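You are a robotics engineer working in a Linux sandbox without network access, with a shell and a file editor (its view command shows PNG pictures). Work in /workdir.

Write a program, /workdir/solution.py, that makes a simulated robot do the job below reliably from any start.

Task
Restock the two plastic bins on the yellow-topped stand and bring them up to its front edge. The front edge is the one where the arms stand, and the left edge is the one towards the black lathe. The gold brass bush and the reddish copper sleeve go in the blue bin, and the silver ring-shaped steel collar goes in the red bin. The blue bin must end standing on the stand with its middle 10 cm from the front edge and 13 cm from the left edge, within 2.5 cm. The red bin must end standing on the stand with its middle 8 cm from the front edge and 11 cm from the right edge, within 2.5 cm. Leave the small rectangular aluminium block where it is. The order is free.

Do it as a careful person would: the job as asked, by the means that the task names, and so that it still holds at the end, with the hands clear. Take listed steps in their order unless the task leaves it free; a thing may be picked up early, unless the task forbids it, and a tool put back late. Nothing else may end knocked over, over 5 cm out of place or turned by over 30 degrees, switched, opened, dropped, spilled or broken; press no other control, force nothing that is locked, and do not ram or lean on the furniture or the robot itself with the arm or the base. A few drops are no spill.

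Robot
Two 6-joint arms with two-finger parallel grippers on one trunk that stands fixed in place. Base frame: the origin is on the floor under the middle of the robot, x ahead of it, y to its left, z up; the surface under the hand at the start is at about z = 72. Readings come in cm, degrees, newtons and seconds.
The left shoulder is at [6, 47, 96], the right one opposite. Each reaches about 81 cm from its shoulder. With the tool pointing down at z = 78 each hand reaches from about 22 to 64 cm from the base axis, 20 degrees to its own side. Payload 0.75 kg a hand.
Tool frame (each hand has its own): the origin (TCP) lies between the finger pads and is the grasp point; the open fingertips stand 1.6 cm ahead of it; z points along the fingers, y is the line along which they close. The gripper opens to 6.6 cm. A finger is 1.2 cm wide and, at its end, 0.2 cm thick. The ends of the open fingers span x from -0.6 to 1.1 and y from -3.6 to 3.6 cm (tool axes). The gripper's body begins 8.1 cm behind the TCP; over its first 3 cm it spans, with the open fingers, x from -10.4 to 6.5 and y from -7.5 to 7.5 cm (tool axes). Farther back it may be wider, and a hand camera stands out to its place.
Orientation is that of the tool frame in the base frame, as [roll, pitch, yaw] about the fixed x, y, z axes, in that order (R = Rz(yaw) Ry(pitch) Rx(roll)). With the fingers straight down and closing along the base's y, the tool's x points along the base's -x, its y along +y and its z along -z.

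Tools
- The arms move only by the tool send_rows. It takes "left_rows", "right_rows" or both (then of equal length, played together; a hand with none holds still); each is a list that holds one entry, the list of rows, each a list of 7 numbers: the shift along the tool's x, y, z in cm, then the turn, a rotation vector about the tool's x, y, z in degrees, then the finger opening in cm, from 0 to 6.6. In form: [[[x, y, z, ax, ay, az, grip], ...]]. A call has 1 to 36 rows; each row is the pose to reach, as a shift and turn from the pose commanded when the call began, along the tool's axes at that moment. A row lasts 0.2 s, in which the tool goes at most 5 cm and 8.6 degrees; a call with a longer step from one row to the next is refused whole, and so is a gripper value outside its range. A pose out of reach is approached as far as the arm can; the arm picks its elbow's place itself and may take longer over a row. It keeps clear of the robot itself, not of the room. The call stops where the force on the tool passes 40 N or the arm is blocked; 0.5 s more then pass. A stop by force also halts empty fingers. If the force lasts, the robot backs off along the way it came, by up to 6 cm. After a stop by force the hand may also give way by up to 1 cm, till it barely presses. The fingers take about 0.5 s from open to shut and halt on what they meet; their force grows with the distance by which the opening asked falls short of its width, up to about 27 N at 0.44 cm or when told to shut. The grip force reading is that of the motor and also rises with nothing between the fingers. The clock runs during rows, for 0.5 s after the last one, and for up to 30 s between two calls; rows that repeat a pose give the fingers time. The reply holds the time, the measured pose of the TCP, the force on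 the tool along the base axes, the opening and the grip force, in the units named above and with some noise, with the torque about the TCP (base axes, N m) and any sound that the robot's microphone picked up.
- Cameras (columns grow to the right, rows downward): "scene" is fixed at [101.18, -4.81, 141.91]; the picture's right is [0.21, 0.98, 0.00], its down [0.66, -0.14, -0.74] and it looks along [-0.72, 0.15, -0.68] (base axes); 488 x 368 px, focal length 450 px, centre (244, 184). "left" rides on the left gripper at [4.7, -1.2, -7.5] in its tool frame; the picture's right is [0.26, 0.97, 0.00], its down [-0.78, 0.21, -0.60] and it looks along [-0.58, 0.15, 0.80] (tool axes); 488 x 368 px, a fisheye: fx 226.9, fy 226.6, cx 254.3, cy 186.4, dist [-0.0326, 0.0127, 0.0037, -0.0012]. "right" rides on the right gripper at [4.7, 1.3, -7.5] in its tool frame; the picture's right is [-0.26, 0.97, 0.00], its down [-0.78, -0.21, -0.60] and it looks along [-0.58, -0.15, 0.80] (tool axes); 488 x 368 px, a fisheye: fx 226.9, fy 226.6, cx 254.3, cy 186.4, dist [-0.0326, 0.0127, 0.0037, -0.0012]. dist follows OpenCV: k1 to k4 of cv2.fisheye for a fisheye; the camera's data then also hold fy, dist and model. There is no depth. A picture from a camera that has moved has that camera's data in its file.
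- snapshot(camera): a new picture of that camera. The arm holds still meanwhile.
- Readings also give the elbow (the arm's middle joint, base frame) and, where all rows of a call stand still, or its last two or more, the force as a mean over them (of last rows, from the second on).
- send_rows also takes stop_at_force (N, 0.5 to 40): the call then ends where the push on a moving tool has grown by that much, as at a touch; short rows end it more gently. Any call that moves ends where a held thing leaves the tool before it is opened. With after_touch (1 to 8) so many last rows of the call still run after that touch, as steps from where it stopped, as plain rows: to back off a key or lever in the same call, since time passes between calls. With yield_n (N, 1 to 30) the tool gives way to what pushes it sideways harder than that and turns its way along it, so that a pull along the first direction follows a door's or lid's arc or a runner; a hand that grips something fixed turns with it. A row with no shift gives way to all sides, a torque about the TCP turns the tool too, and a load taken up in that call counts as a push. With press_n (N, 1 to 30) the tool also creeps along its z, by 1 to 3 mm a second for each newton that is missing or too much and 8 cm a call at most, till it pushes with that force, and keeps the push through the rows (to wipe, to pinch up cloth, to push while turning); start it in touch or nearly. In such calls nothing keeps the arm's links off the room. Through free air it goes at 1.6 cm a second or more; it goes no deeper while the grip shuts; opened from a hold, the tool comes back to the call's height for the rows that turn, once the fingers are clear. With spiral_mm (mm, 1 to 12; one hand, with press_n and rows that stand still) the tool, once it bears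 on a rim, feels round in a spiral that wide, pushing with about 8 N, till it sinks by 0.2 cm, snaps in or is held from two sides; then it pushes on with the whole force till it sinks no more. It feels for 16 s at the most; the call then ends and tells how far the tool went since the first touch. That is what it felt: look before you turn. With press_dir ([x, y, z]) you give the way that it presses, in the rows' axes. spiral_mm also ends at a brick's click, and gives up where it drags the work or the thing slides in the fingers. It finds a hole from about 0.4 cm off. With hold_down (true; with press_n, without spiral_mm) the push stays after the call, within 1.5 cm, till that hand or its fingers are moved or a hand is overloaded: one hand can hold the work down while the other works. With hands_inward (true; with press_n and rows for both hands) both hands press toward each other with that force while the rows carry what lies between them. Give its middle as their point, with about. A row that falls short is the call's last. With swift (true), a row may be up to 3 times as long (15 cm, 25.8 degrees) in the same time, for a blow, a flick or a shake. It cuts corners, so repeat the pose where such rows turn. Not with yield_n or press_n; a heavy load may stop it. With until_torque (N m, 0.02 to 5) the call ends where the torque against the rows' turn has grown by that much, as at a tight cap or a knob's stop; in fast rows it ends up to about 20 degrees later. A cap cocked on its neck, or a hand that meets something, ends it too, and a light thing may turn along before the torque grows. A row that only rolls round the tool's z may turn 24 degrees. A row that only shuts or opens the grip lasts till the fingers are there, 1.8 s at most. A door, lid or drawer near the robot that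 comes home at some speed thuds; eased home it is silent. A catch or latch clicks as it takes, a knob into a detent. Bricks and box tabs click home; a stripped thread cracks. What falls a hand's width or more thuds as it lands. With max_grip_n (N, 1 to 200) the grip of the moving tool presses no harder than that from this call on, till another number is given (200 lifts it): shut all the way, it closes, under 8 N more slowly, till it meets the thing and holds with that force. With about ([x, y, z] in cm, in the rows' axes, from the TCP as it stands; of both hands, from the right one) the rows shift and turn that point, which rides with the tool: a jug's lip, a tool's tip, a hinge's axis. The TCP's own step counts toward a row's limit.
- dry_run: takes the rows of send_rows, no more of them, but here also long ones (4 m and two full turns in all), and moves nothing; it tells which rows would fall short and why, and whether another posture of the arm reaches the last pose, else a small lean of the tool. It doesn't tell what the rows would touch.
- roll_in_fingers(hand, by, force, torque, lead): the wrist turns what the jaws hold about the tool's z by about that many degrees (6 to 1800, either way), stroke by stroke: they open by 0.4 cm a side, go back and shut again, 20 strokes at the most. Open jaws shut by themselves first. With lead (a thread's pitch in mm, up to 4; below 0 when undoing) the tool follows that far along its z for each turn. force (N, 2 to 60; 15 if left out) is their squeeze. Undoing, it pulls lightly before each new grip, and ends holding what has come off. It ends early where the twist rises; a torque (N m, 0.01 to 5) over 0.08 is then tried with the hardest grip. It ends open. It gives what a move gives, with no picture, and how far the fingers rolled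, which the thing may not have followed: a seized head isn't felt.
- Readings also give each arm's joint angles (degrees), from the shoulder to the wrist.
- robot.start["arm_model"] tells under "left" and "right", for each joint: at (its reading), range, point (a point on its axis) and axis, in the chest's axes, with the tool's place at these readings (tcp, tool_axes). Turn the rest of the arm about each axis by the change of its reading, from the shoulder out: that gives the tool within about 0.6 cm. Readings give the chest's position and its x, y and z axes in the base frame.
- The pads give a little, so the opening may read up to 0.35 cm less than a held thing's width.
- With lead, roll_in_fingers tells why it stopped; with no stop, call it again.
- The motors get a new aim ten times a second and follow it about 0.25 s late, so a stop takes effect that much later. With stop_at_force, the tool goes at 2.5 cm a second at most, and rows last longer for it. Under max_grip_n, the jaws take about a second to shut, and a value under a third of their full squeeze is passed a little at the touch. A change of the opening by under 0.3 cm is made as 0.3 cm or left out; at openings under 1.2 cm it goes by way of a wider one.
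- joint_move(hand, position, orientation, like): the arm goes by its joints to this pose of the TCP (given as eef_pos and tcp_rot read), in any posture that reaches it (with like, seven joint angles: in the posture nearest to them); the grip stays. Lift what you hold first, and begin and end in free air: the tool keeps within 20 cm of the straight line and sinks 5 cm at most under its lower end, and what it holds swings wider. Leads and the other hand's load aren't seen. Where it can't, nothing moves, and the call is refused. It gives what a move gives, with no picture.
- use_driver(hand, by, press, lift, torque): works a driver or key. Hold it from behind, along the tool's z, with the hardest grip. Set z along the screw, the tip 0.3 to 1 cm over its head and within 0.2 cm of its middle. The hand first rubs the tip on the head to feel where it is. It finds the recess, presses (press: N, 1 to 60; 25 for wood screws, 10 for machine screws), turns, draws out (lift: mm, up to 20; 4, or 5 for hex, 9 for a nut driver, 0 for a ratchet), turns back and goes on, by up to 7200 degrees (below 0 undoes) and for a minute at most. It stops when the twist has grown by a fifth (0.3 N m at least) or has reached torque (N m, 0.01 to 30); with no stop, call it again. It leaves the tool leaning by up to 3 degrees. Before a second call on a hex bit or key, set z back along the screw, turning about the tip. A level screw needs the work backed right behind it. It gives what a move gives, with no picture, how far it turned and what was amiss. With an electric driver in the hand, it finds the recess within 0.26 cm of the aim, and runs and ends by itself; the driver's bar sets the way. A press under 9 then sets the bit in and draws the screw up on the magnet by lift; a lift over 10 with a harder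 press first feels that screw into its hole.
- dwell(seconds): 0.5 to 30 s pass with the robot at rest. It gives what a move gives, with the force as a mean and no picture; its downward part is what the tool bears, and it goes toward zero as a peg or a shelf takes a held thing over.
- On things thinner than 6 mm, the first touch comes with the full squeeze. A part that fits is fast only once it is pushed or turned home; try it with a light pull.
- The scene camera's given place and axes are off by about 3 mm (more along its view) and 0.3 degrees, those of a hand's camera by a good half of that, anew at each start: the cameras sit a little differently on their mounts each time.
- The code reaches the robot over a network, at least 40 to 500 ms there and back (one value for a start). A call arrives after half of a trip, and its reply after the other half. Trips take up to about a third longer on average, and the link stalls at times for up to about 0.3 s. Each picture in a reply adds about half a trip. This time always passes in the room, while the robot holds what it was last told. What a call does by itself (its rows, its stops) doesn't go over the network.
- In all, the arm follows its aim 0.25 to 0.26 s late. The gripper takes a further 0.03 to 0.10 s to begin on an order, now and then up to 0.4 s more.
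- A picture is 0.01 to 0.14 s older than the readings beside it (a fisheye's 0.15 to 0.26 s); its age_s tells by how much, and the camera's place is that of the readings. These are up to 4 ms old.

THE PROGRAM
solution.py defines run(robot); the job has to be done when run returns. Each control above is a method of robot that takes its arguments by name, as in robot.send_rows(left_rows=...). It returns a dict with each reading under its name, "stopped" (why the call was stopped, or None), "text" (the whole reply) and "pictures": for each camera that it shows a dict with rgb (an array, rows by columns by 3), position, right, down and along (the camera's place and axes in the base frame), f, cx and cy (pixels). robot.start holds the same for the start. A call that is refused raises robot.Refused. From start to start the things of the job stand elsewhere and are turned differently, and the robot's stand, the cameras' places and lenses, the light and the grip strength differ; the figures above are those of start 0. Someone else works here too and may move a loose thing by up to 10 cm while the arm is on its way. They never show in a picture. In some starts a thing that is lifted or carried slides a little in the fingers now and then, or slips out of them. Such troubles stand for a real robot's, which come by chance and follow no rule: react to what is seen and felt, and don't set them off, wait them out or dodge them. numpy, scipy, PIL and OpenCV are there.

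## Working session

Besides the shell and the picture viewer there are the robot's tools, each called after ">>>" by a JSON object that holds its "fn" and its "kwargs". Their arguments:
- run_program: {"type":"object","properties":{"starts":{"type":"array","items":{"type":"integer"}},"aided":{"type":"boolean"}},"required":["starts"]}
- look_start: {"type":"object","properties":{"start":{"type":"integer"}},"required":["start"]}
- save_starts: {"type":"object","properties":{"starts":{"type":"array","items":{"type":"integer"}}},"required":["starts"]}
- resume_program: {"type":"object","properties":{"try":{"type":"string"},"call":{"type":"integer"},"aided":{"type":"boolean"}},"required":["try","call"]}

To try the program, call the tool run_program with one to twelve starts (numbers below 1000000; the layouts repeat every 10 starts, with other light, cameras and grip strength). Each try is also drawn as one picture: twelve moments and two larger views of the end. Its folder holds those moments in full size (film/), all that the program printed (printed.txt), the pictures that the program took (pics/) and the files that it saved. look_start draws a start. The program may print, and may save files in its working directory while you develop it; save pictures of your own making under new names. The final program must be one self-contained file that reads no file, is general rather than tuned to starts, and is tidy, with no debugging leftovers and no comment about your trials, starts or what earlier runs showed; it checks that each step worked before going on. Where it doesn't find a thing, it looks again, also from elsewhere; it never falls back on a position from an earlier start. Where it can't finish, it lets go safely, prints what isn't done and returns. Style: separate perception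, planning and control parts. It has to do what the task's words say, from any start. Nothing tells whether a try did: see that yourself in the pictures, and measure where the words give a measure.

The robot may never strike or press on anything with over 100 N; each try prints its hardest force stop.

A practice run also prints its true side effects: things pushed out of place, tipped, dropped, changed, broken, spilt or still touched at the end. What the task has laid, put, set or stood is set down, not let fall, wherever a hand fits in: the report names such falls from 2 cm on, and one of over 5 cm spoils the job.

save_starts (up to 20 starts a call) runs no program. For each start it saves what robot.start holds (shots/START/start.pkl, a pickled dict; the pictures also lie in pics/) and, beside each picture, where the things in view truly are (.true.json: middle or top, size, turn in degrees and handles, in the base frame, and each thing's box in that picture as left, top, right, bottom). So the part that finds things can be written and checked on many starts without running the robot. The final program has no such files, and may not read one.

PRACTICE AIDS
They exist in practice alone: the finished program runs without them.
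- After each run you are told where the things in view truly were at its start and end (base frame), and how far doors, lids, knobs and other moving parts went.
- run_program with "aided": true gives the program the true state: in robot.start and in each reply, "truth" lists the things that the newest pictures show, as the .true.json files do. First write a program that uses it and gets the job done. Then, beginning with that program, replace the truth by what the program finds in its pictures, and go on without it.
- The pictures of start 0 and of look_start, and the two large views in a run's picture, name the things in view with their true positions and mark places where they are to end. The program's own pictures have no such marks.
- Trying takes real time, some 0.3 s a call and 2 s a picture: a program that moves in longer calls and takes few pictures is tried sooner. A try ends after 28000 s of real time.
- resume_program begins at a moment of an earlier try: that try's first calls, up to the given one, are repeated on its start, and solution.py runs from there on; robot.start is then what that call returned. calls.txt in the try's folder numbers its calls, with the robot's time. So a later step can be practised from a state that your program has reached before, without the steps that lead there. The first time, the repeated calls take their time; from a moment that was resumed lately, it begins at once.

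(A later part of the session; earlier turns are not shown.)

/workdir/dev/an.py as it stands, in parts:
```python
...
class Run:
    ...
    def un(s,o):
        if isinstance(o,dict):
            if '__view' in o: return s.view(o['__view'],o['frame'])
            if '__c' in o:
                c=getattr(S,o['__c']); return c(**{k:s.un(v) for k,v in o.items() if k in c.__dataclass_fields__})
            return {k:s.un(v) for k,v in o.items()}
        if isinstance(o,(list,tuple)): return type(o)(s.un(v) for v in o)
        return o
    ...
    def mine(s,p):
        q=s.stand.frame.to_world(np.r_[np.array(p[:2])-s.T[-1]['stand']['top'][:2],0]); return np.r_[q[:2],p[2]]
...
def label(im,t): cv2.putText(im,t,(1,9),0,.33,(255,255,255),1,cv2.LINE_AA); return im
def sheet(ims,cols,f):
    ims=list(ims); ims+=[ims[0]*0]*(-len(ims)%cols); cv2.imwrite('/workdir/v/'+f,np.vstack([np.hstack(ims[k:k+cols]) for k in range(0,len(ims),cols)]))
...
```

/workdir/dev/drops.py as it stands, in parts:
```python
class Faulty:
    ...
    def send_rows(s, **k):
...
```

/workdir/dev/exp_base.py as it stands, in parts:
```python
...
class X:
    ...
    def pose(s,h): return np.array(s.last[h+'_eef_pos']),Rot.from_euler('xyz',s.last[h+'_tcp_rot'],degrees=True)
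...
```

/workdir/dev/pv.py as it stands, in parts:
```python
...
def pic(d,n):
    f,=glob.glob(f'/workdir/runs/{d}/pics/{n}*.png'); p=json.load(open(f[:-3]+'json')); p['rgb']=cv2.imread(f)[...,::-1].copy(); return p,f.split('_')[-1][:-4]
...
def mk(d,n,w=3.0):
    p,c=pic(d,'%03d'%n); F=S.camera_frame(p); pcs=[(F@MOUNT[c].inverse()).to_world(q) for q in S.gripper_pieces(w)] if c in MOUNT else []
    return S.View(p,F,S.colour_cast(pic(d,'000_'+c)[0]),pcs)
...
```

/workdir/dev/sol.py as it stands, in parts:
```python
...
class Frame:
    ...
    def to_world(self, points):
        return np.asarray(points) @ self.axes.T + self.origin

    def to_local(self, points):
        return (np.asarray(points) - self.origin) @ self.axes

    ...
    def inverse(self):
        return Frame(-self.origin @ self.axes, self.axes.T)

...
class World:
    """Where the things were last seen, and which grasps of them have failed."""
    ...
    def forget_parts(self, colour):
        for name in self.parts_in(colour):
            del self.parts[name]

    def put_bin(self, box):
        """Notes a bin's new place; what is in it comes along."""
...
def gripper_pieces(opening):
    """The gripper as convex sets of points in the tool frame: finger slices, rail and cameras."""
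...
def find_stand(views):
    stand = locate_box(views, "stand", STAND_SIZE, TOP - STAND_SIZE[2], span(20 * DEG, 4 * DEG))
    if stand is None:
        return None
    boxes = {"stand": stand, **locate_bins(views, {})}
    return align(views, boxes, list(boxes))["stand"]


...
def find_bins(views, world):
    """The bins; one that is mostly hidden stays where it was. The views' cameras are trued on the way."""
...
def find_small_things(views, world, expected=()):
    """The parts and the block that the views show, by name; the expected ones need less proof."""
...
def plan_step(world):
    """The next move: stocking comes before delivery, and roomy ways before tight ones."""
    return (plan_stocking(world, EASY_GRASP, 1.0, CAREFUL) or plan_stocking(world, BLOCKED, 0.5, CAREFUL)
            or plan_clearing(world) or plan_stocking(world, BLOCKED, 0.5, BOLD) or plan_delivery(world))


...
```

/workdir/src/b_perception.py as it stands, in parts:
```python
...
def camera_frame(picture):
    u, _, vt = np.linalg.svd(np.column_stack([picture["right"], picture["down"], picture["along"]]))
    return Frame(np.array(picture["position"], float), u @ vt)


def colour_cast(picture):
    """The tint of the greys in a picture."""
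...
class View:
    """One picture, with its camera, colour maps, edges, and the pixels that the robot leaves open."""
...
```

View /workdir/runs/014_start20310/film.png

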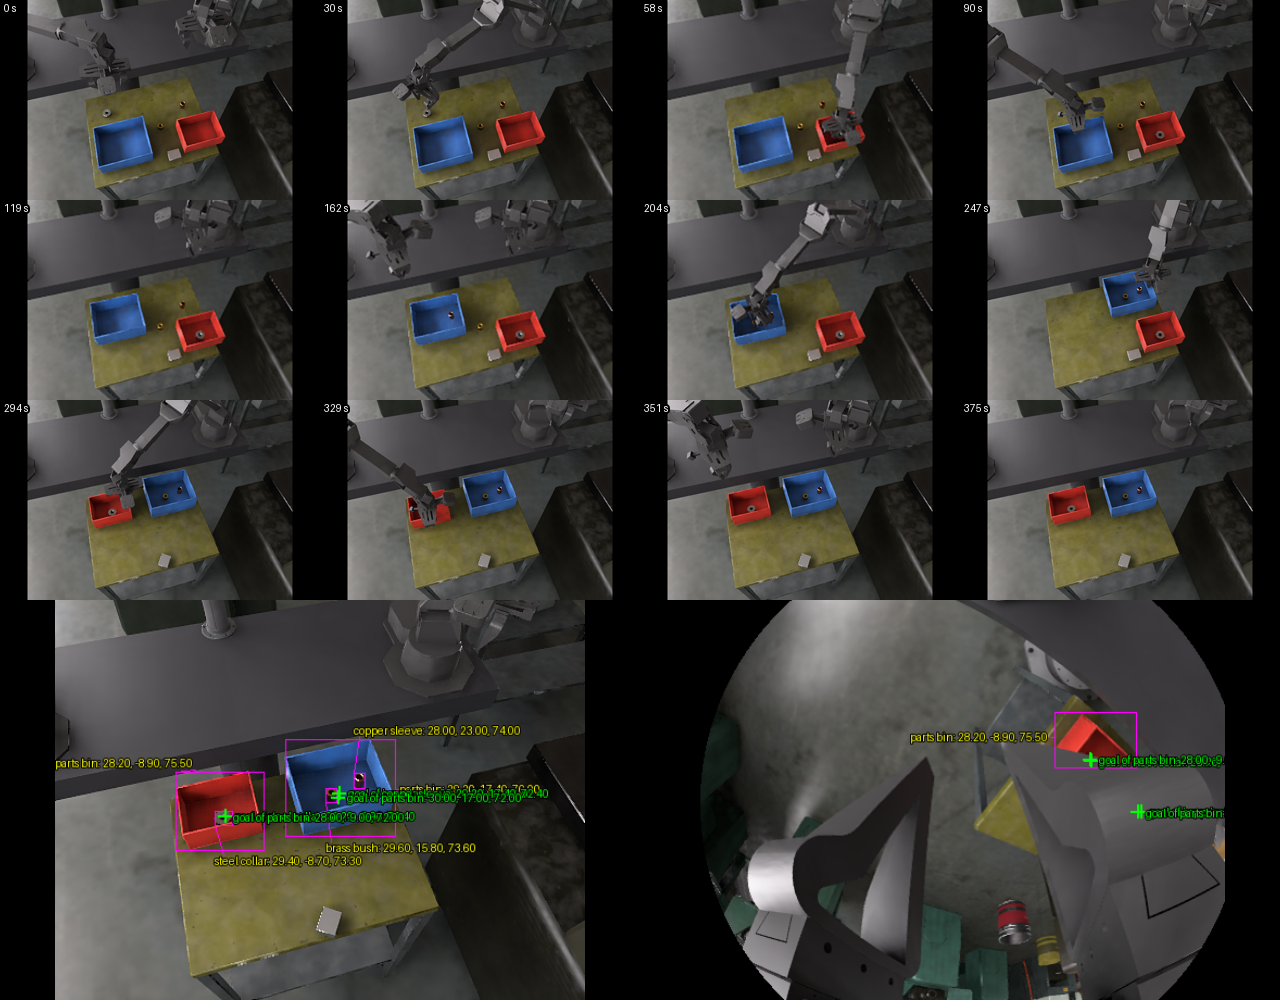

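```bash
cd /workdir/dev; cat seq.py pv.py; ls ../runs/014_start20310; ls ../runs/014_start20310/pics | grep png | tr '\n' ' '; head -5 ../runs/014_start20310/calls.txt
```

```text
from pv import *
def seq(d):
    F=sorted(f for f in glob.glob(f'/workdir/runs/{d}/pics/*.png') if '/000_' not in f); k=0; o=[]
    for l in open(f'/workdir/runs/{d}/calls.txt'):
        w=l.split()
        if w[-1]=='snapshot':
            n=F[k].split('/')[-1][:3]; k+=1; p,c=pic(d,n)
            if c in MOUNT: o.append(f'<{n}{c[0]} '+','.join('%.0f'%x for x in (S.camera_frame(p)@MOUNT[c].inverse()).origin)+'>')
        elif w[-1]=='joint_move': o.append(f' J{w[0]} ')
        else: o.append('.')
    import re; print(d,re.sub(r'<(\d+)l [^>]*,1\d\d><\d+r [^>]*>',r'\nS\1',''.join(o)))
for d in sys.argv[1:]: seq(d)
from an import *
import json
def pic(d,n):
    f,=glob.glob(f'/workdir/runs/{d}/pics/{n}*.png'); p=json.load(open(f[:-3]+'json')); p['rgb']=cv2.imread(f)[...,::-1].copy(); return p,f.split('_')[-1][:-4]
d0=start(0); MOUNT={h:tool(d0,h).inverse()@S.camera_frame(d0['pictures'][h]) for h in S.SIDES}
def mk(d,n,w=3.0):
    p,c=pic(d,'%03d'%n); F=S.camera_frame(p); pcs=[(F@MOUNT[c].inverse()).to_world(q) for q in S.gripper_pieces(w)] if c in MOUNT else []
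    return S.View(p,F,S.colour_cast(pic(d,'000_'+c)[0]),pcs)
def world(st,b,r):
    return S.World(stand=S.Box('stand',S.STAND_SIZE,np.r_[st,72-S.STAND_SIZE[2]]),bins={'blue':S.Box('blue',S.BIN_SIZES['blue'],np.r_[b,72.]),'red':S.Box('red',S.BIN_SIZES['red'],np.r_[r,72.])})
if __name__=='__main__':
  ims=[]
  for n in (282,300,313,215,233):
    W=world([40,5],[30.1,17.5],[27.5,-8.7]); v=mk('011_start8877',n); S.align([v],{'stand':W.stand,**W.bins},[]); J=[S.OutlineJudge(v,W)]
    o=[]
    for name in (*S.PART_SIZES,'block'):
        sc,t=S.best_fit(J,S.postures(name,np.r_[27.7,-14.3,72.4],np.arange(8)*np.pi/8)[-1],2.0); b=J[0].body(t)
        o.append(f'{name[:2]} {sc:.2f} c{S.credibility(J,t):.2f} sh{J[0].match(t,np.zeros(3))[1]:.2f} u{b[0]:.2f} {(b[1]-b[2])/b[1]:.2f},{(b[2]-b[3])/b[1]:.2f}')
        if name[0] in 'sc' and n>250: ims.append(label(crop(v,t,200),name))
    print(n,*o,{k[:2]:t.foot[:2].round().tolist() for k,t in S.find_small_things([v],W,["steel collar"]).items()},sep=' | ')
  sheet(ims,6,'a.png')
calls.txt
film
film.png
pics
printed.txt
solution.py
000_left.png 000_right.png 000_scene.png 009_scene.png 010_left.png 011_right.png 019_left.png 020_scene.png 022_left.png 025_left.png 031_scene.png 032_left.png 045_scene.png 046_left.png 047_right.png 055_scene.png 056_right.png 059_scene.png 060_right.png 062_scene.png 063_right.png 070_scene.png 071_right.png 077_scene.png 078_left.png 079_right.png 087_left.png 088_scene.png 090_left.png 092_left.png 097_scene.png 098_left.png 110_scene.png 111_left.png 112_right.png 119_left.png 120_scene.png 122_left.png 124_left.png 129_scene.png 130_left.png 141_scene.png 142_left.png 143_right.png 150_scene.png 151_left.png 154_scene.png 155_left.png 157_scene.png 158_left.png 164_scene.png 165_left.png 170_scene.png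 171_left.png 172_right.png 179_scene.png 180_left.png 183_scene.png 184_left.png 186_scene.png 187_left.png 191_scene.png 192_left.png 199_scene.png 200_left.png 201_right.png 207_scene.png 208_right.png 211_scene.png 212_right.png 214_scene.png 215_right.png 221_scene.png 222_right.png 227_scene.png 228_left.png 229_right.png 232_scene.png 233_left.png 236_scene.png 237_right.png 1 1.0 s joint_move
2 3.4 s send_rows
3 4.5 s joint_move
4 7.7 s send_rows
5 10.6 s send_rows
```

```bash
cd /workdir/dev; export OMP_NUM_THREADS=1 OPENBLAS_NUM_THREADS=1; python seq.py 014_start20310; cat > /tmp/q.py <<'E'
import sys; sys.path.insert(0,'/workdir/dev')
from pv import *
d='014_start20310'
sheet([label(pic(d,'%03d'%n)[0]['rgb'][...,::-1].copy(),str(n)) for n in (170,171,172,186,187,191)],3,'q.png')
E
python /tmp/q.py; sed -n 150,185p ../runs/014_start20310/calls.txt | tr '\n' ';'
```

```text
014_start20310  J1 . J3 ...
S010. J11 ...<019l 30,-11,82>.<022l 30,-11,77>.<025l 30,-12,74>...<032l 51,23,84>.........
S046. J39 ...<056r 39,-7,84>..<060r 40,-7,78>.<063r 40,-7,78>.....<071r 28,-7,78>....
S078. J67 ...<087l 36,21,83>.<090l 36,21,78>.<092l 36,21,74>...<098l 35,-3,84>.........
S111. J95 ...<119l 43,9,83>.<122l 43,9,77>.<124l 43,9,74>...<130l 36,-8,84>.........
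S142. J123 ...<151l 36,3,83>..<155l 36,3,78>.<158l 36,3,78>.....<165l 29,27,78>....
S171. J151 ...<180l 50,32,83>..<184l 50,32,77>.<187l 50,32,77>...<192l 28,-1,78>......
S200. J179 ...<208r 37,-10,83>..<212r 36,-10,77>.<215r 36,-10,77>.....<222r 34,-9,77>....
S228..<233l 30,17,93>..<237r 28,-9,94>.
150 266.8 s send_rows;151 268.0 s joint_move;152 269.3 s send_rows;153 273.4 s send_rows;154 275.6 s send_rows;155 276.0 s snapshot;156 276.6 s snapshot;157 278.4 s send_rows;158 280.7 s send_rows;159 281.2 s snapshot;160 281.8 s snapshot;161 283.8 s send_rows;162 284.2 s snapshot;163 284.8 s snapshot;164 286.8 s send_rows;165 292.7 s send_rows;166 294.0 s send_rows;167 294.4 s snapshot;168 295.1 s snapshot;169 296.9 s send_rows;170 298.2 s send_rows;171 299.7 s send_rows;172 301.8 s send_rows;173 305.7 s send_rows;174 308.7 s send_rows;175 309.1 s snapshot;176 309.7 s snapshot;177 310.3 s snapshot;178 316.2 s send_rows;179 317.4 s joint_move;180 318.7 s send_rows;181 321.2 s send_rows;182 323.4 s send_rows;183 323.8 s snapshot;184 324.4 s snapshot;185 326.3 s send_rows;
```

View /workdir/v/q.png

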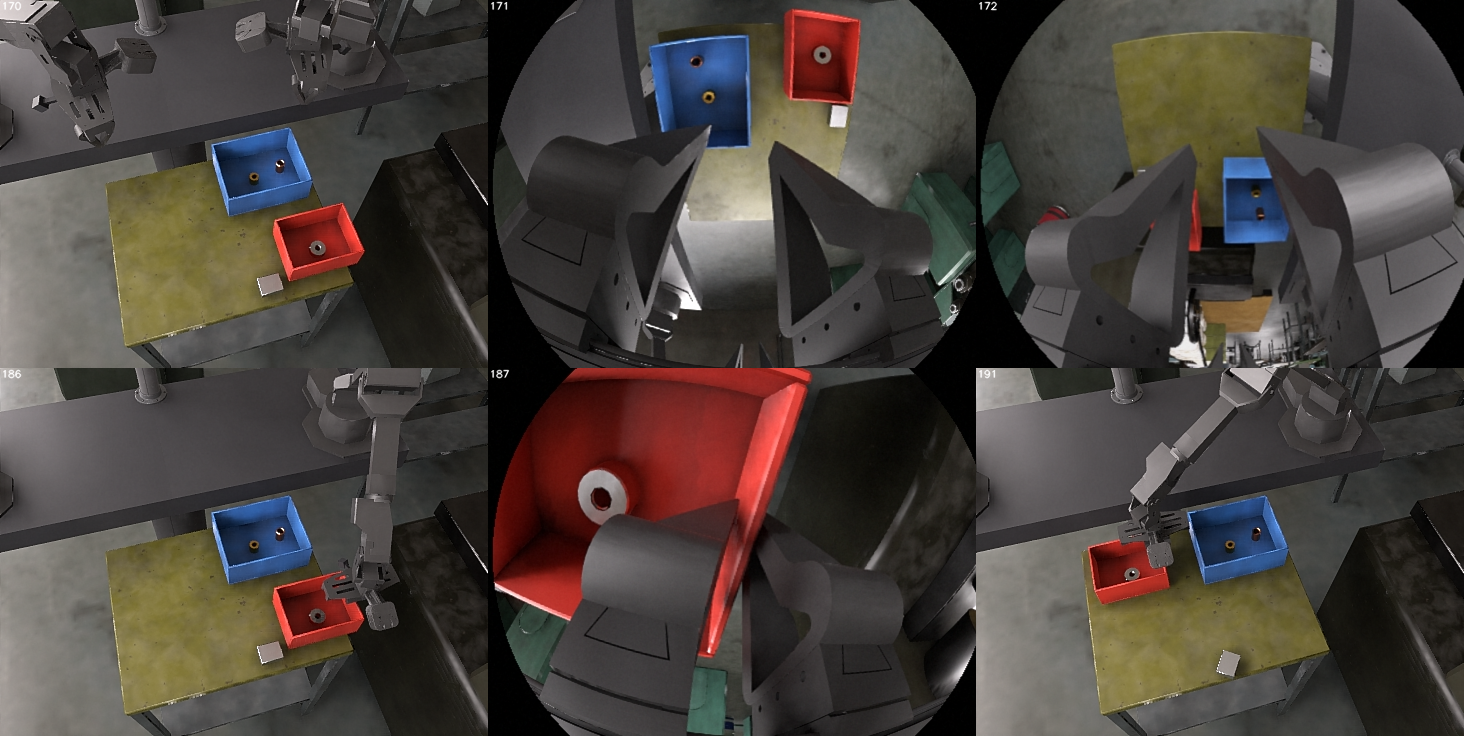

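```bash
cd /workdir/dev; export OMP_NUM_THREADS=1 OPENBLAS_NUM_THREADS=1; cat > /tmp/q.py <<'E'
import sys; sys.path.insert(0,'/workdir/dev')
from pv import *
np.set_printoptions(precision=1,suppress=True)
d='014_start20310'
W=S.World()
for n in (9,45,77,110,141,170):
    V=[mk(d,n+k,6.6 if n<50 else 3.2) for k in range(3)]
    if W.stand is None: W.stand=S.find_stand(V); print(W.stand)
    for b in S.find_bins(V,W).values(): W.put_bin(b)
    W.forget_parts(None)
    th=S.find_small_things(V,W)
    print(n,{k:(v.foot[:2],round(v.yaw/S.DEG)) for k,v in {**W.bins,**th}.items()})
    W.block=th.pop('block',W.block); W.parts.update(th)
    st=S.plan_step(W); print('    ',type(st).__name__,st.grasp.hand,st.grasp.pose.point,round(st.grasp.pose.yaw/S.DEG),round(st.grasp.pose.lean/S.DEG),getattr(st,'path',np.zeros(0)).round(1).tolist(),getattr(st,'lift',None))
E
python /tmp/q.py
```

```text
Box(name='stand', size=(40.0, 50.0, 2.2), foot=array([ 40.1,   4.5,  69.8]), yaw=np.float64(-0.004576672053772272))
9 {'blue': (array([47.4, -7.0]), 0), 'red': (array([ 50.1,  23.7]), 0), 'brass bush': (array([ 43.0,   9.4]), 0), 'copper sleeve': (array([ 35.5,  21.8]), 0), 'steel collar': (array([ 30.6, -11.4]), 0), 'block': (array([ 56.2,  11.3]), 0)}
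     PartMove left [ 30.6 -11.4  74.2] -60 16 [] None
45 {'blue': (array([47.4, -7.0]), 0), 'red': (array([ 50.1,  23.8]), 0), 'brass bush': (array([ 42.9,   9.3]), 0), 'copper sleeve': (array([ 35.5,  21.8]), 0), 'steel collar': (array([ 51.1,  23.9]), 0), 'block': (array([ 56.1,  11.3]), 0)}
     BinMove right [39.6 -7.0 78.1] 90 0 [[36.4, -7.0, 72.0]] 1.5
77 {'blue': (array([36.1, -6.9]), -1), 'red': (array([ 50.1,  23.8]), 0), 'brass bush': (array([ 43.1,   9.4]), 0), 'copper sleeve': (array([ 35.7,  21.7]), 0), 'steel collar': (array([ 51.2,  24.0]), 0), 'block': (array([ 56.2,  11.4]), 0)}
     PartMove left [ 35.9  21.5  74.0] -45 0 [] None
110 {'blue': (array([36.1, -6.9]), -1), 'red': (array([ 50.2,  23.8]), 0), 'brass bush': (array([ 43.1,   9.4]), 0), 'copper sleeve': (array([35.0, -1.2]), 0), 'steel collar': (array([ 51.2,  23.9]), 0), 'block': (array([ 56.2,  11.4]), 0)}
     PartMove left [ 43.2   9.1  74.0] -60 0 [] None
141 {'blue': (array([36.1, -6.9]), -1), 'red': (array([ 50.1,  23.9]), 0), 'brass bush': (array([36.5, -8.5]), 0), 'copper sleeve': (array([35.0, -1.2]), 0), 'steel collar': (array([ 51.2,  24.0]), 0), 'block': (array([ 56.2,  11.4]), 0)}
     BinMove left [ 36.3   2.9  78.1] -1 0 [[29.2, 17.1, 72.0]] 1.5
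170 {'blue': (array([ 29.5,  17.0]), 0), 'red': (array([ 50.3,  23.7]), 0), 'brass bush': (array([ 29.8,  15.4]), 0), 'copper sleeve': (array([ 28.1,  22.7]), 0), 'steel collar': (array([ 51.3,  23.9]), 0), 'block': (array([ 56.2,  11.2]), 0)}
     BinMove left [ 50.3  31.5  77.1] 0 0 [[46.3, 23.7, 72.0], [46.2, -1.8, 72.0], [41.1, -6.2, 72.0], [28.0, -9.4, 72.0]] 1.5
```

```bash
cd /workdir/dev; cat dbg_tail.py | head -70; cat > exp_carry.py <<'E'


def run(robot):
    np.set_printoptions(precision=1, suppress=True)
    R = dict(robot.start)
    def show(tag):
        r = robot.snapshot(camera="scene")
        robot.snapshot(camera="left")
        print(tag, R["left_eef_pos"], R["left_tcp_rot"], R["left_contact_force"], R["left_gripper_width"], R["left_gripper_force"])
        for t in r["truth"]:
            if "bin" in t.get("name", "") or "block" in t.get("name", "") or "tray" in t.get("name", ""):
                print("    ", {k: v for k, v in t.items() if k not in ("box", "handles")})
    def go(shift, n):
        ax = Rotation.from_euler("xyz", R["left_tcp_rot"], degrees=True).as_matrix()
        s = np.array(shift, float) @ ax
        rows = [[*(s * min(k, n) / n), 0, 0, 0, 0] for k in range(1, n + 2)]
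        R.update(robot.send_rows(left_rows=[np.array(rows).tolist()]))
    show("lifted")
    go([-4, 0, 0], 2); show("leg1")
    go([0, -3, 0], 2); show("leg2a")
E
cat sol.py exp_carry.py > ../solution.py
```

```text
# ---- development logging ----
import pickle, time, dataclasses, traceback
LOG = []
def plain(o):
    if dataclasses.is_dataclass(o): return {'__c': type(o).__name__, **{f.name: plain(getattr(o, f.name)) for f in dataclasses.fields(o)}}
    if isinstance(o, View): return {'__view': o._n, 'frame': plain(o.frame)}
    if isinstance(o, dict): return {k: plain(v) for k, v in o.items()}
    if isinstance(o, tuple): return tuple(plain(v) for v in o)
    if isinstance(o, (list, type({}.values()))): return [plain(v) for v in o]
    if isinstance(o, (Arm, Job)): return getattr(o, 'hand', None)
    return o
class Proxy:
    def __init__(s, r): s.r = r; s.start = r.start; s.Refused = r.Refused; s.n = 0
    def __getattr__(s, name):
        def call(**k):
            s.n += 1
            try: d = getattr(s.r, name)(**k)
            except s.Refused as e: LOG.append(('refused', name, str(e))); raise
            LOG.append(('call', name, s.n, k if name != 'send_rows' else {a: len(b[0]) for a, b in k.items() if 'rows' in a}, {a: b for a, b in d.items() if a != 'pictures'})); return d
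        return call
_vi = View.__init__
def _view(s, picture, frame, cast, pieces):
    _vi(s, picture, frame, cast, pieces); s._n = len(LOG)
    LOG.append(('view', {**picture, 'rgb': cv2.imencode('.png', np.asarray(picture['rgb']))[1]}, plain(frame), cast, [p.astype(np.float32) for p in pieces]))
View.__init__ = _view
def _wrap(f):
    def g(*a, **k):
        pa = plain(a); t0 = time.process_time(); r = f(*a, **k); LOG.append(('fn', f.__name__, pa, plain(r), time.process_time() - t0)); return r
    return g
for _n in ('find_stand', 'find_bins', 'find_small_things', 'find_again', 'plan_step'): globals()[_n] = _wrap(globals()[_n])
_mv = Arm.move
def _move(s, *w, **k):
    try: _mv(s, *w, **k)
    finally: LOG.append(('move', s.hand, plain(w), plain(s.aim), plain(s.command), plain(s.as_read), s.friction.backward.copy(), s.bias.copy(), s.opening))
Arm.move = _move
_th = Eyes.true_hands
def _true(s, views):
    _th(s, views); LOG.append(('bias', {h: (s.arms[h].bias.copy(), plain(s.arms[h].tool)) for h in views if h in s.arms}, plain(views)))
Eyes.true_hands = _true
def _si(s, m): LOG.append(('setback', m)); Exception.__init__(s, m)
Setback.__init__ = _si
def run(robot):
    LOG.append(('start', {a: b for a, b in robot.start.items() if a != 'pictures'}))
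    try: Job(Proxy(robot)).run()
    finally: pickle.dump(LOG, open('log.pkl', 'wb'))
```

>>> {"fn": "resume_program", "kwargs": {"try": "014_start20310", "call": 164, "aided": true}}

```text
start 20310: the program ran to its end; ended at 294 s after 8 calls; force stops 0; side effects: tray is still touched; picture: runs/015_start20310/film.png
truly, at the start (base frame, cm): brass bush middle [42.9, 9.8, 73.2], turned -102.0 degrees; tray top [47.4, -6.5, 72.4], turned 0.0 degrees; copper sleeve middle [35.5, 22.0, 73.6], turned 169.0 degrees; steel collar middle [30.6, -10.9, 72.9], turned 76.0 degrees; tray top [50.0, 24.2, 72.4], turned 0.0 degrees; parts bin middle [47.4, -6.5, 76.0], turned 0.0 degrees; yellow stand top top [40.0, 5.0, 72.0], turned -90.0 degrees; parts bin middle [50.0, 24.2, 75.5], turned 0.0 degrees; aluminium block middle [56.0, 11.8, 73.0], turned -90.0 degrees
truly, at the end (base frame, cm): brass bush middle [29.6, 15.8, 73.6], turned -99.0 degrees; tray top [29.2, 17.4, 72.4], turned 0.0 degrees; copper sleeve middle [28.0, 23.0, 74.0], turned 124.0 degrees; steel collar middle [49.2, 21.5, 73.8], turned 135.0 degrees; tray top [48.2, 21.4, 72.9], turned 0.0 degrees; parts bin middle [29.2, 17.4, 76.0], turned 0.0 degrees; yellow stand top top [40.0, 5.0, 72.0], turned -90.0 degrees; parts bin middle [48.1, 21.3, 76.0], turned 0.0 degrees; aluminium block middle [56.1, 11.2, 73.0], turned -83.0 degrees
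lifted [50.18, 31.81, 77.53] [178.0, -1.1, 176.5] [-1.5, -0.1, -12.7] 0.36 23.4
     {'name': 'tray', 'top': [29.2, 17.4, 72.4], 'size': [14.4, 18.4], 'yaw': 0.0}
     {'name': 'tray', 'top': [49.9, 24.3, 73.0], 'size': [10.4, 14.4], 'yaw': 0.0}
     {'name': 'parts bin', 'centre': [29.2, 17.4, 76.0], 'size': [16.0, 20.0, 8.0], 'yaw': 0.0, 'tilt': 0, 'foot_top_z': [72.0, 80.0]}
     {'name': 'parts bin', 'centre': [49.9, 24.2, 76.1], 'size': [12.0, 16.0, 7.0], 'yaw': 0.0, 'tilt': 2, 'foot_top_z': [72.2, 80.0]}
     {'name': 'aluminium block', 'centre': [56.0, 11.8, 73.0], 'size': [4.8, 3.8, 2.0], 'yaw': -90.0, 'tilt': 0, 'foot_top_z': [72.0, 74.0]}
leg1 [47.04, 31.66, 78.4] [178.5, 0.3, 177.3] [16.9, -5.5, -0.2] 0.36 23.8
     {'name': 'tray', 'top': [29.2, 17.4, 72.4], 'size': [14.4, 18.4], 'yaw': 0.0}
     {'name': 'tray', 'top': [48.5, 24.1, 72.4], 'size': [10.4, 14.4], 'yaw': 1.0}
     {'name': 'parts bin', 'centre': [29.2, 17.4, 76.0], 'size': [16.0, 20.0, 8.0], 'yaw': 0.0, 'tilt': 0, 'foot_top_z': [72.0, 80.0]}
     {'name': 'parts bin', 'centre': [48.5, 24.1, 75.5], 'size': [12.0, 16.0, 7.0], 'yaw': 1.0, 'tilt': 0, 'foot_top_z': [72.0, 79.0]}
     {'name': 'aluminium block', 'centre': [56.0, 11.8, 73.0], 'size': [4.8, 3.8, 2.0], 'yaw': -90.0, 'tilt': 0, 'foot_top_z': [72.0, 74.0]}
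leg2a [46.77, 28.79, 79.09] [178.7, 1.0, 177.0] [-11.9, 6.6, -2.8] 0.36 23.8
     {'name': 'tray', 'top': [29.2, 17.4, 72.4], 'size': [14.4, 18.4], 'yaw': 0.0}
     {'name': 'tray', 'top': [48.2, 21.3, 72.9], 'size': [10.4, 14.4], 'yaw': 0.0}
     {'name': 'parts bin', 'centre': [29.2, 17.4, 76.0], 'size': [16.0, 20.0, 8.0], 'yaw': 0.0, 'tilt': 0, 'foot_top_z': [72.0, 80.0]}
     {'name': 'parts bin', 'centre': [48.1, 21.3, 76.0], 'size': [12.0, 16.0, 7.0], 'yaw': 0.0, 'tilt': 2, 'foot_top_z': [72.2, 79.8]}
     {'name': 'aluminium block', 'centre': [56.1, 11.2, 73.0], 'size': [4.8, 3.8, 2.0], 'yaw': -83.0, 'tilt': 0, 'foot_top_z': [72.0, 74.0]}
```

```bash
cd /workdir/dev; ls ../runs/015_start20310/pics | grep png | tr '\n' ' '; cat > /tmp/q.py <<'E'
import sys; sys.path.insert(0,'/workdir/dev')
from pv import *
F=['/workdir/runs/014_start20310/pics/187_left.png']+sorted(glob.glob('/workdir/runs/015_start20310/pics/*left.png'))[-3:]+['/workdir/runs/014_start20310/pics/192_left.png']
sheet([label(cv2.imread(f),f[14:17]+f[-12:]) for f in F],3,'q.png')
E
python /tmp/q.py
```

```text
198_scene.png 199_left.png 201_scene.png 202_left.png 204_scene.png 205_left.png 
```

View /workdir/v/q.png

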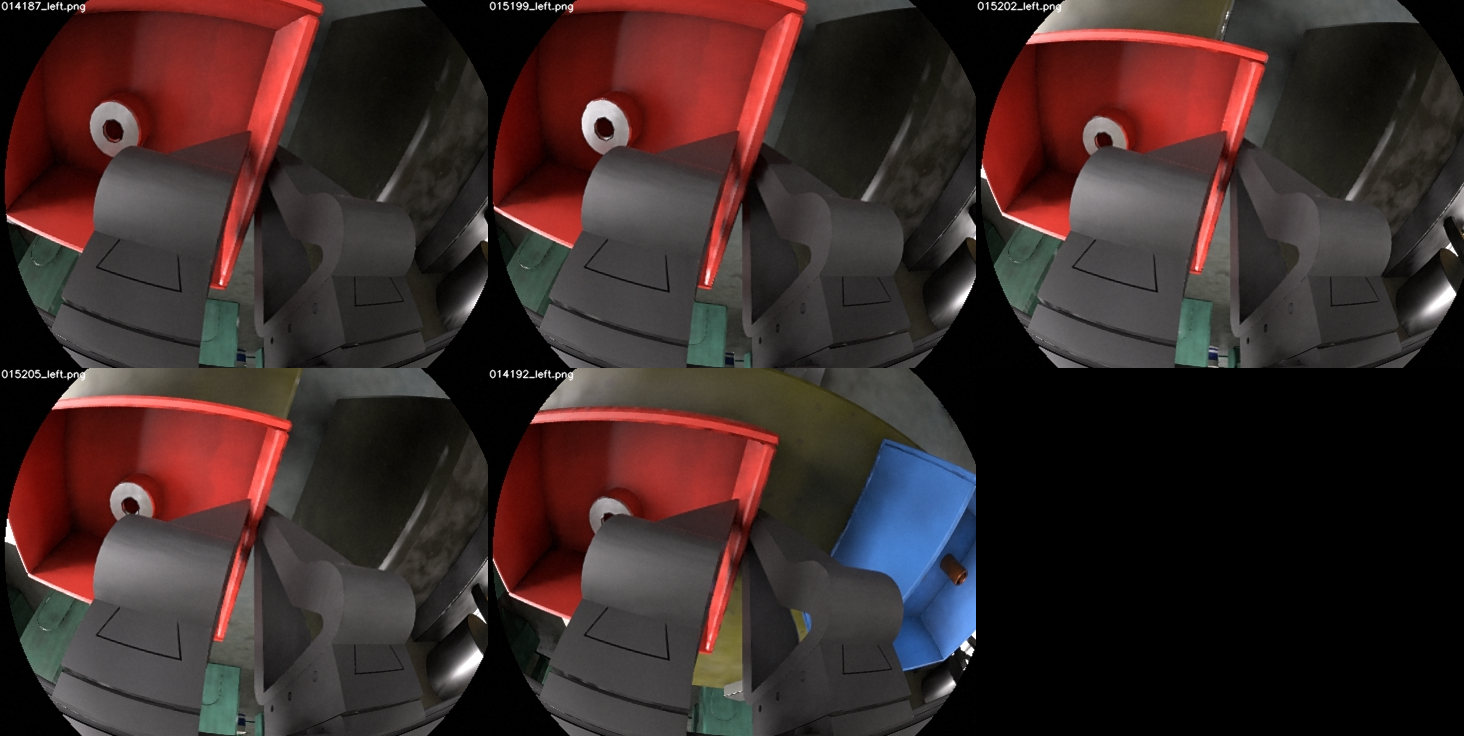

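```bash
cd /workdir/dev; export OMP_NUM_THREADS=1 OPENBLAS_NUM_THREADS=1; sed -n '/    def _open_pixels/,/^def explained/p' ../src/b_perception.py; ls ../runs/*/log.pkl | cut -d/ -f3 | cut -d_ -f1 | uniq -c; cat > slide.py <<'E'
from pv import *
np.set_printoptions(precision=1,suppress=True)
def iou(a,b,c):
    A,B=(v.maps[c]>.5 for v in(a,b)); return (A&B).sum()/max((A|B).sum(),1)
a=mk('014_start20310',187,.4)
for d,n in (('015_start20310',199),('015_start20310',202),('015_start20310',205),('014_start20310',192)):
    p,c=pic(d,'%03d'%n); F=S.camera_frame(p); v=S.View(p,F,S.colour_cast(pic('014_start20310','000_left')[0]),[(F@MOUNT[c].inverse()).to_world(q) for q in S.gripper_pieces(.4)]); print(n,'%.2f'%iou(a,v,'red'))
for d in sorted(glob.glob('/workdir/runs/01[0-3]*/log.pkl')):
    r=Run(d.split('/')[-2]); st=None; o=[]
    for i,e in enumerate(r.L):
        if e[0]=='fn' and e[1]=='plan_step': st=r.un(e[3]); ref=None
        if e[0]=='bias' and isinstance(st,S.BinMove):
            h=st.grasp.hand
            if h in e[2] and r.R[i][h+'_gripper_width']<1:
                v=r.un(e[2][h]); t=r.un(e[1][h][1]); rel=t.to_local(r.mine(np.array(r.T[i][st.colour]['centre'])))
                if ref is None: ref=(v,rel)
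                else: o.append(f'{st.colour[0]}{iou(ref[0],v,st.colour):.2f}/{np.linalg.norm(rel-ref[1]):.1f}')
    print(r.d,*o)
E
python slide.py
```

```text
    def _open_pixels(self, robot_pieces):
        mask = np.full(self.rgb.shape[:2], self.fisheye is None, np.uint8)
        cv2.circle(mask, tuple(int(c) for c in self.centre), FISHEYE_RADIUS, 1, -1)
        for piece in robot_pieces:
            ahead = piece[self.frame.to_local(piece)[:, 2] > 0.2]
            if len(ahead) > 2:
                cv2.fillConvexPoly(mask, cv2.convexHull(self.project(ahead).astype(np.int32)), 0)
        return cv2.erode(mask, np.ones((7, 7), np.uint8), borderValue=0).astype(np.float32)

    def _colour_maps(self):
        r, g, b = cv2.split(cv2.GaussianBlur(self.rgb, (0, 0), 0.7))
        maps = {"blue": (b - np.maximum(r, g)) / (b + 20) / 0.22,
                "red": (r - np.maximum(g, b) - np.abs(g - b)) / (r + 20) / 0.5,
                "stand": (np.minimum(r, g) - b) / (np.maximum(r, g) + 150) / 0.14}
        return {name: np.clip(level, 0, 1) for name, level in maps.items()}

    def _evidence(self, name):
        """Per pixel: +1 where the picture has the colour, -1 where not, 0 where it can't tell."""
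        known = self.open.copy()
        for other in BIN_SIZES.keys() - {name}:
            known *= self.maps[other] < COLOUR_LEVEL
        return known * np.clip(4 * (self.maps[name] - 0.4), -1, 1)

    def project(self, points):
        local = self.frame.to_local(points)
        if self.fisheye is None:
            return local[..., :2] / np.maximum(local[..., 2:], 0.1) * self.focal + self.centre
        off_axis = np.hypot(local[..., 0], local[..., 1]) + 1e-9
        angle = np.arctan2(off_axis, local[..., 2])
        bent = angle * np.polyval([*self.fisheye[::-1], 1.0], angle ** 2)
        return local[..., :2] * (bent / off_axis)[..., None] * self.focal + self.centre

    def scale(self, points):
        """Pixels per cm at these points."""
        return self.focal[0] / np.linalg.norm(points - self.frame.origin, axis=-1)

    def normals(self, points, tangents, outward):
        """Unit normals of an outline in the picture, pointing outward."""
        pixels = self.project(points)
        normals = unit(self.project(points + 0.01 * tangents) - pixels)[:, ::-1] * [1, -1]
        away = self.project(points + 0.01 * outward) - pixels
        return normals * np.where(np.sum(normals * away, axis=-1) < 0, -1, 1)[:, None]

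    def sees(self, points, bins):
        seen = sample(self.open, self.project(points)) > 0.99
        for box in bins:
            seen &= ~box.walls_hide(self.frame.origin, points)
        return seen

    def edges(self, blur):
        """Per pixel, the edge's clearness from 0 to 1 as a vector at twice its normal's angle."""
        if blur not in self._edges:
            image = cv2.GaussianBlur(self.tones, (0, 0), blur)
            gx = cv2.Scharr(image, -1, 1, 0, scale=blur / 32)
            gy = cv2.Scharr(image, -1, 0, 1, scale=blur / 32)
            energy = (gx * gx + gy * gy).sum(axis=-1) + 1e-9
            doubled = np.dstack([(gx * gx - gy * gy).sum(axis=-1), (2 * gx * gy).sum(axis=-1)])
            width = 2 * int(1.3 * blur + 0.5) + 1
            crest = cv2.dilate(energy, cv2.getStructuringElement(cv2.MORPH_ELLIPSE, (width, width)))
            self._edges[blur] = doubled / (crest + FAINT_EDGE ** 2)[..., None]
        return self._edges[blur]


# ---- The stand and the bins -------------------------------------------------

def footprints(views, name, size, foot_z, yaws):
    """For each yaw, the place of a box whose footprint the named colour fills best in all views."""
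    step = 0.5
    cells = grid(np.arange(5, 90, step), np.arange(-55, 55, step), foot_z)
    levels = [cells + UP * share * size[2] for share in (0.1, 0.5, 0.9)]
    evidence = np.zeros(cells.shape[:2], np.float32)
    for view in views:
        layers = sample(view.evidence[name], view.project(levels))
        evidence += np.where(layers.min(axis=0) < 0, layers.min(axis=0), layers.mean(axis=0))
    reach = span(np.hypot(*size[:2]) / 2 + 1, step)
    for yaw in yaws:
        inside = np.clip(0.5 - Box(name, size, np.zeros(3), yaw).gap(grid(reach, reach)) / step, 0, 1)
        fill = cv2.filter2D(evidence, -1, inside / inside.sum(), borderType=cv2.BORDER_CONSTANT)
        if fill.max() > 0.1:
            yield Box(name, size, cells.reshape(-1, 3)[fill.argmax()], yaw)


def explained(views, box):
      1 002
      3 003
      2 004
      8 005
     12 006
      8 007
      4 009
      6 010
     12 013
199 0.95
202 0.68
205 0.66
192 0.69
010_start30 b0.99/0.1 b0.98/0.1 b0.98/0.1 b0.99/0.1 r0.97/0.2
010_start31 b0.94/0.2 r0.98/0.1 b0.98/0.1
010_start33 r0.97/0.1 b0.96/0.2 r0.99/0.2
010_start37 b0.86/1.6 b0.89/1.4 b0.88/0.3 r0.97/0.4
010_start38 b0.98/0.3 r0.96/0.2 r0.98/0.4 b0.98/5.7
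010_start42 b0.96/0.4 r0.97/0.4 b0.99/0.1
013_start1100 b0.99/0.1 b0.98/0.1 r0.84/1.3
013_start141 b0.95/0.4 r0.95/0.4 r0.94/0.6 b0.98/0.1
013_start252 b0.97/0.3 r0.97/0.2 b0.97/0.1
013_start363 r0.96/0.2 b0.96/0.2 r0.99/0.1
013_start485 r0.97/0.1 b0.95/0.1 r0.99/0.1
013_start5544 b0.98/0.1 r0.94/0.4 r0.82/2.5 r0.97/0.2 r0.88/0.9 r0.91/0.7 b0.95/0.4 b0.98/0.1 r0.99/0.1
013_start596 r0.93/0.1 r0.98/0.1 b0.91/0.6 r0.99/0.1
013_start609 b0.99/0.1 b0.97/0.2 r0.96/0.1 r0.97/0.1
013_start718 b0.95/0.6 b0.96/0.2 b0.93/0.4 r0.87/0.9 r0.91/0.7 b0.93/0.1
013_start824 b0.99/0.2 b0.98/0.2 b0.93/0.4 r0.98/0.2 b0.95/0.1
013_start8877 b0.97/0.2 b0.91/0.5 r0.91/0.6 r0.91/0.6
013_start9988 b0.98/0.3 r0.97/0.4 r0.95/0.3 b0.99/0.1
```

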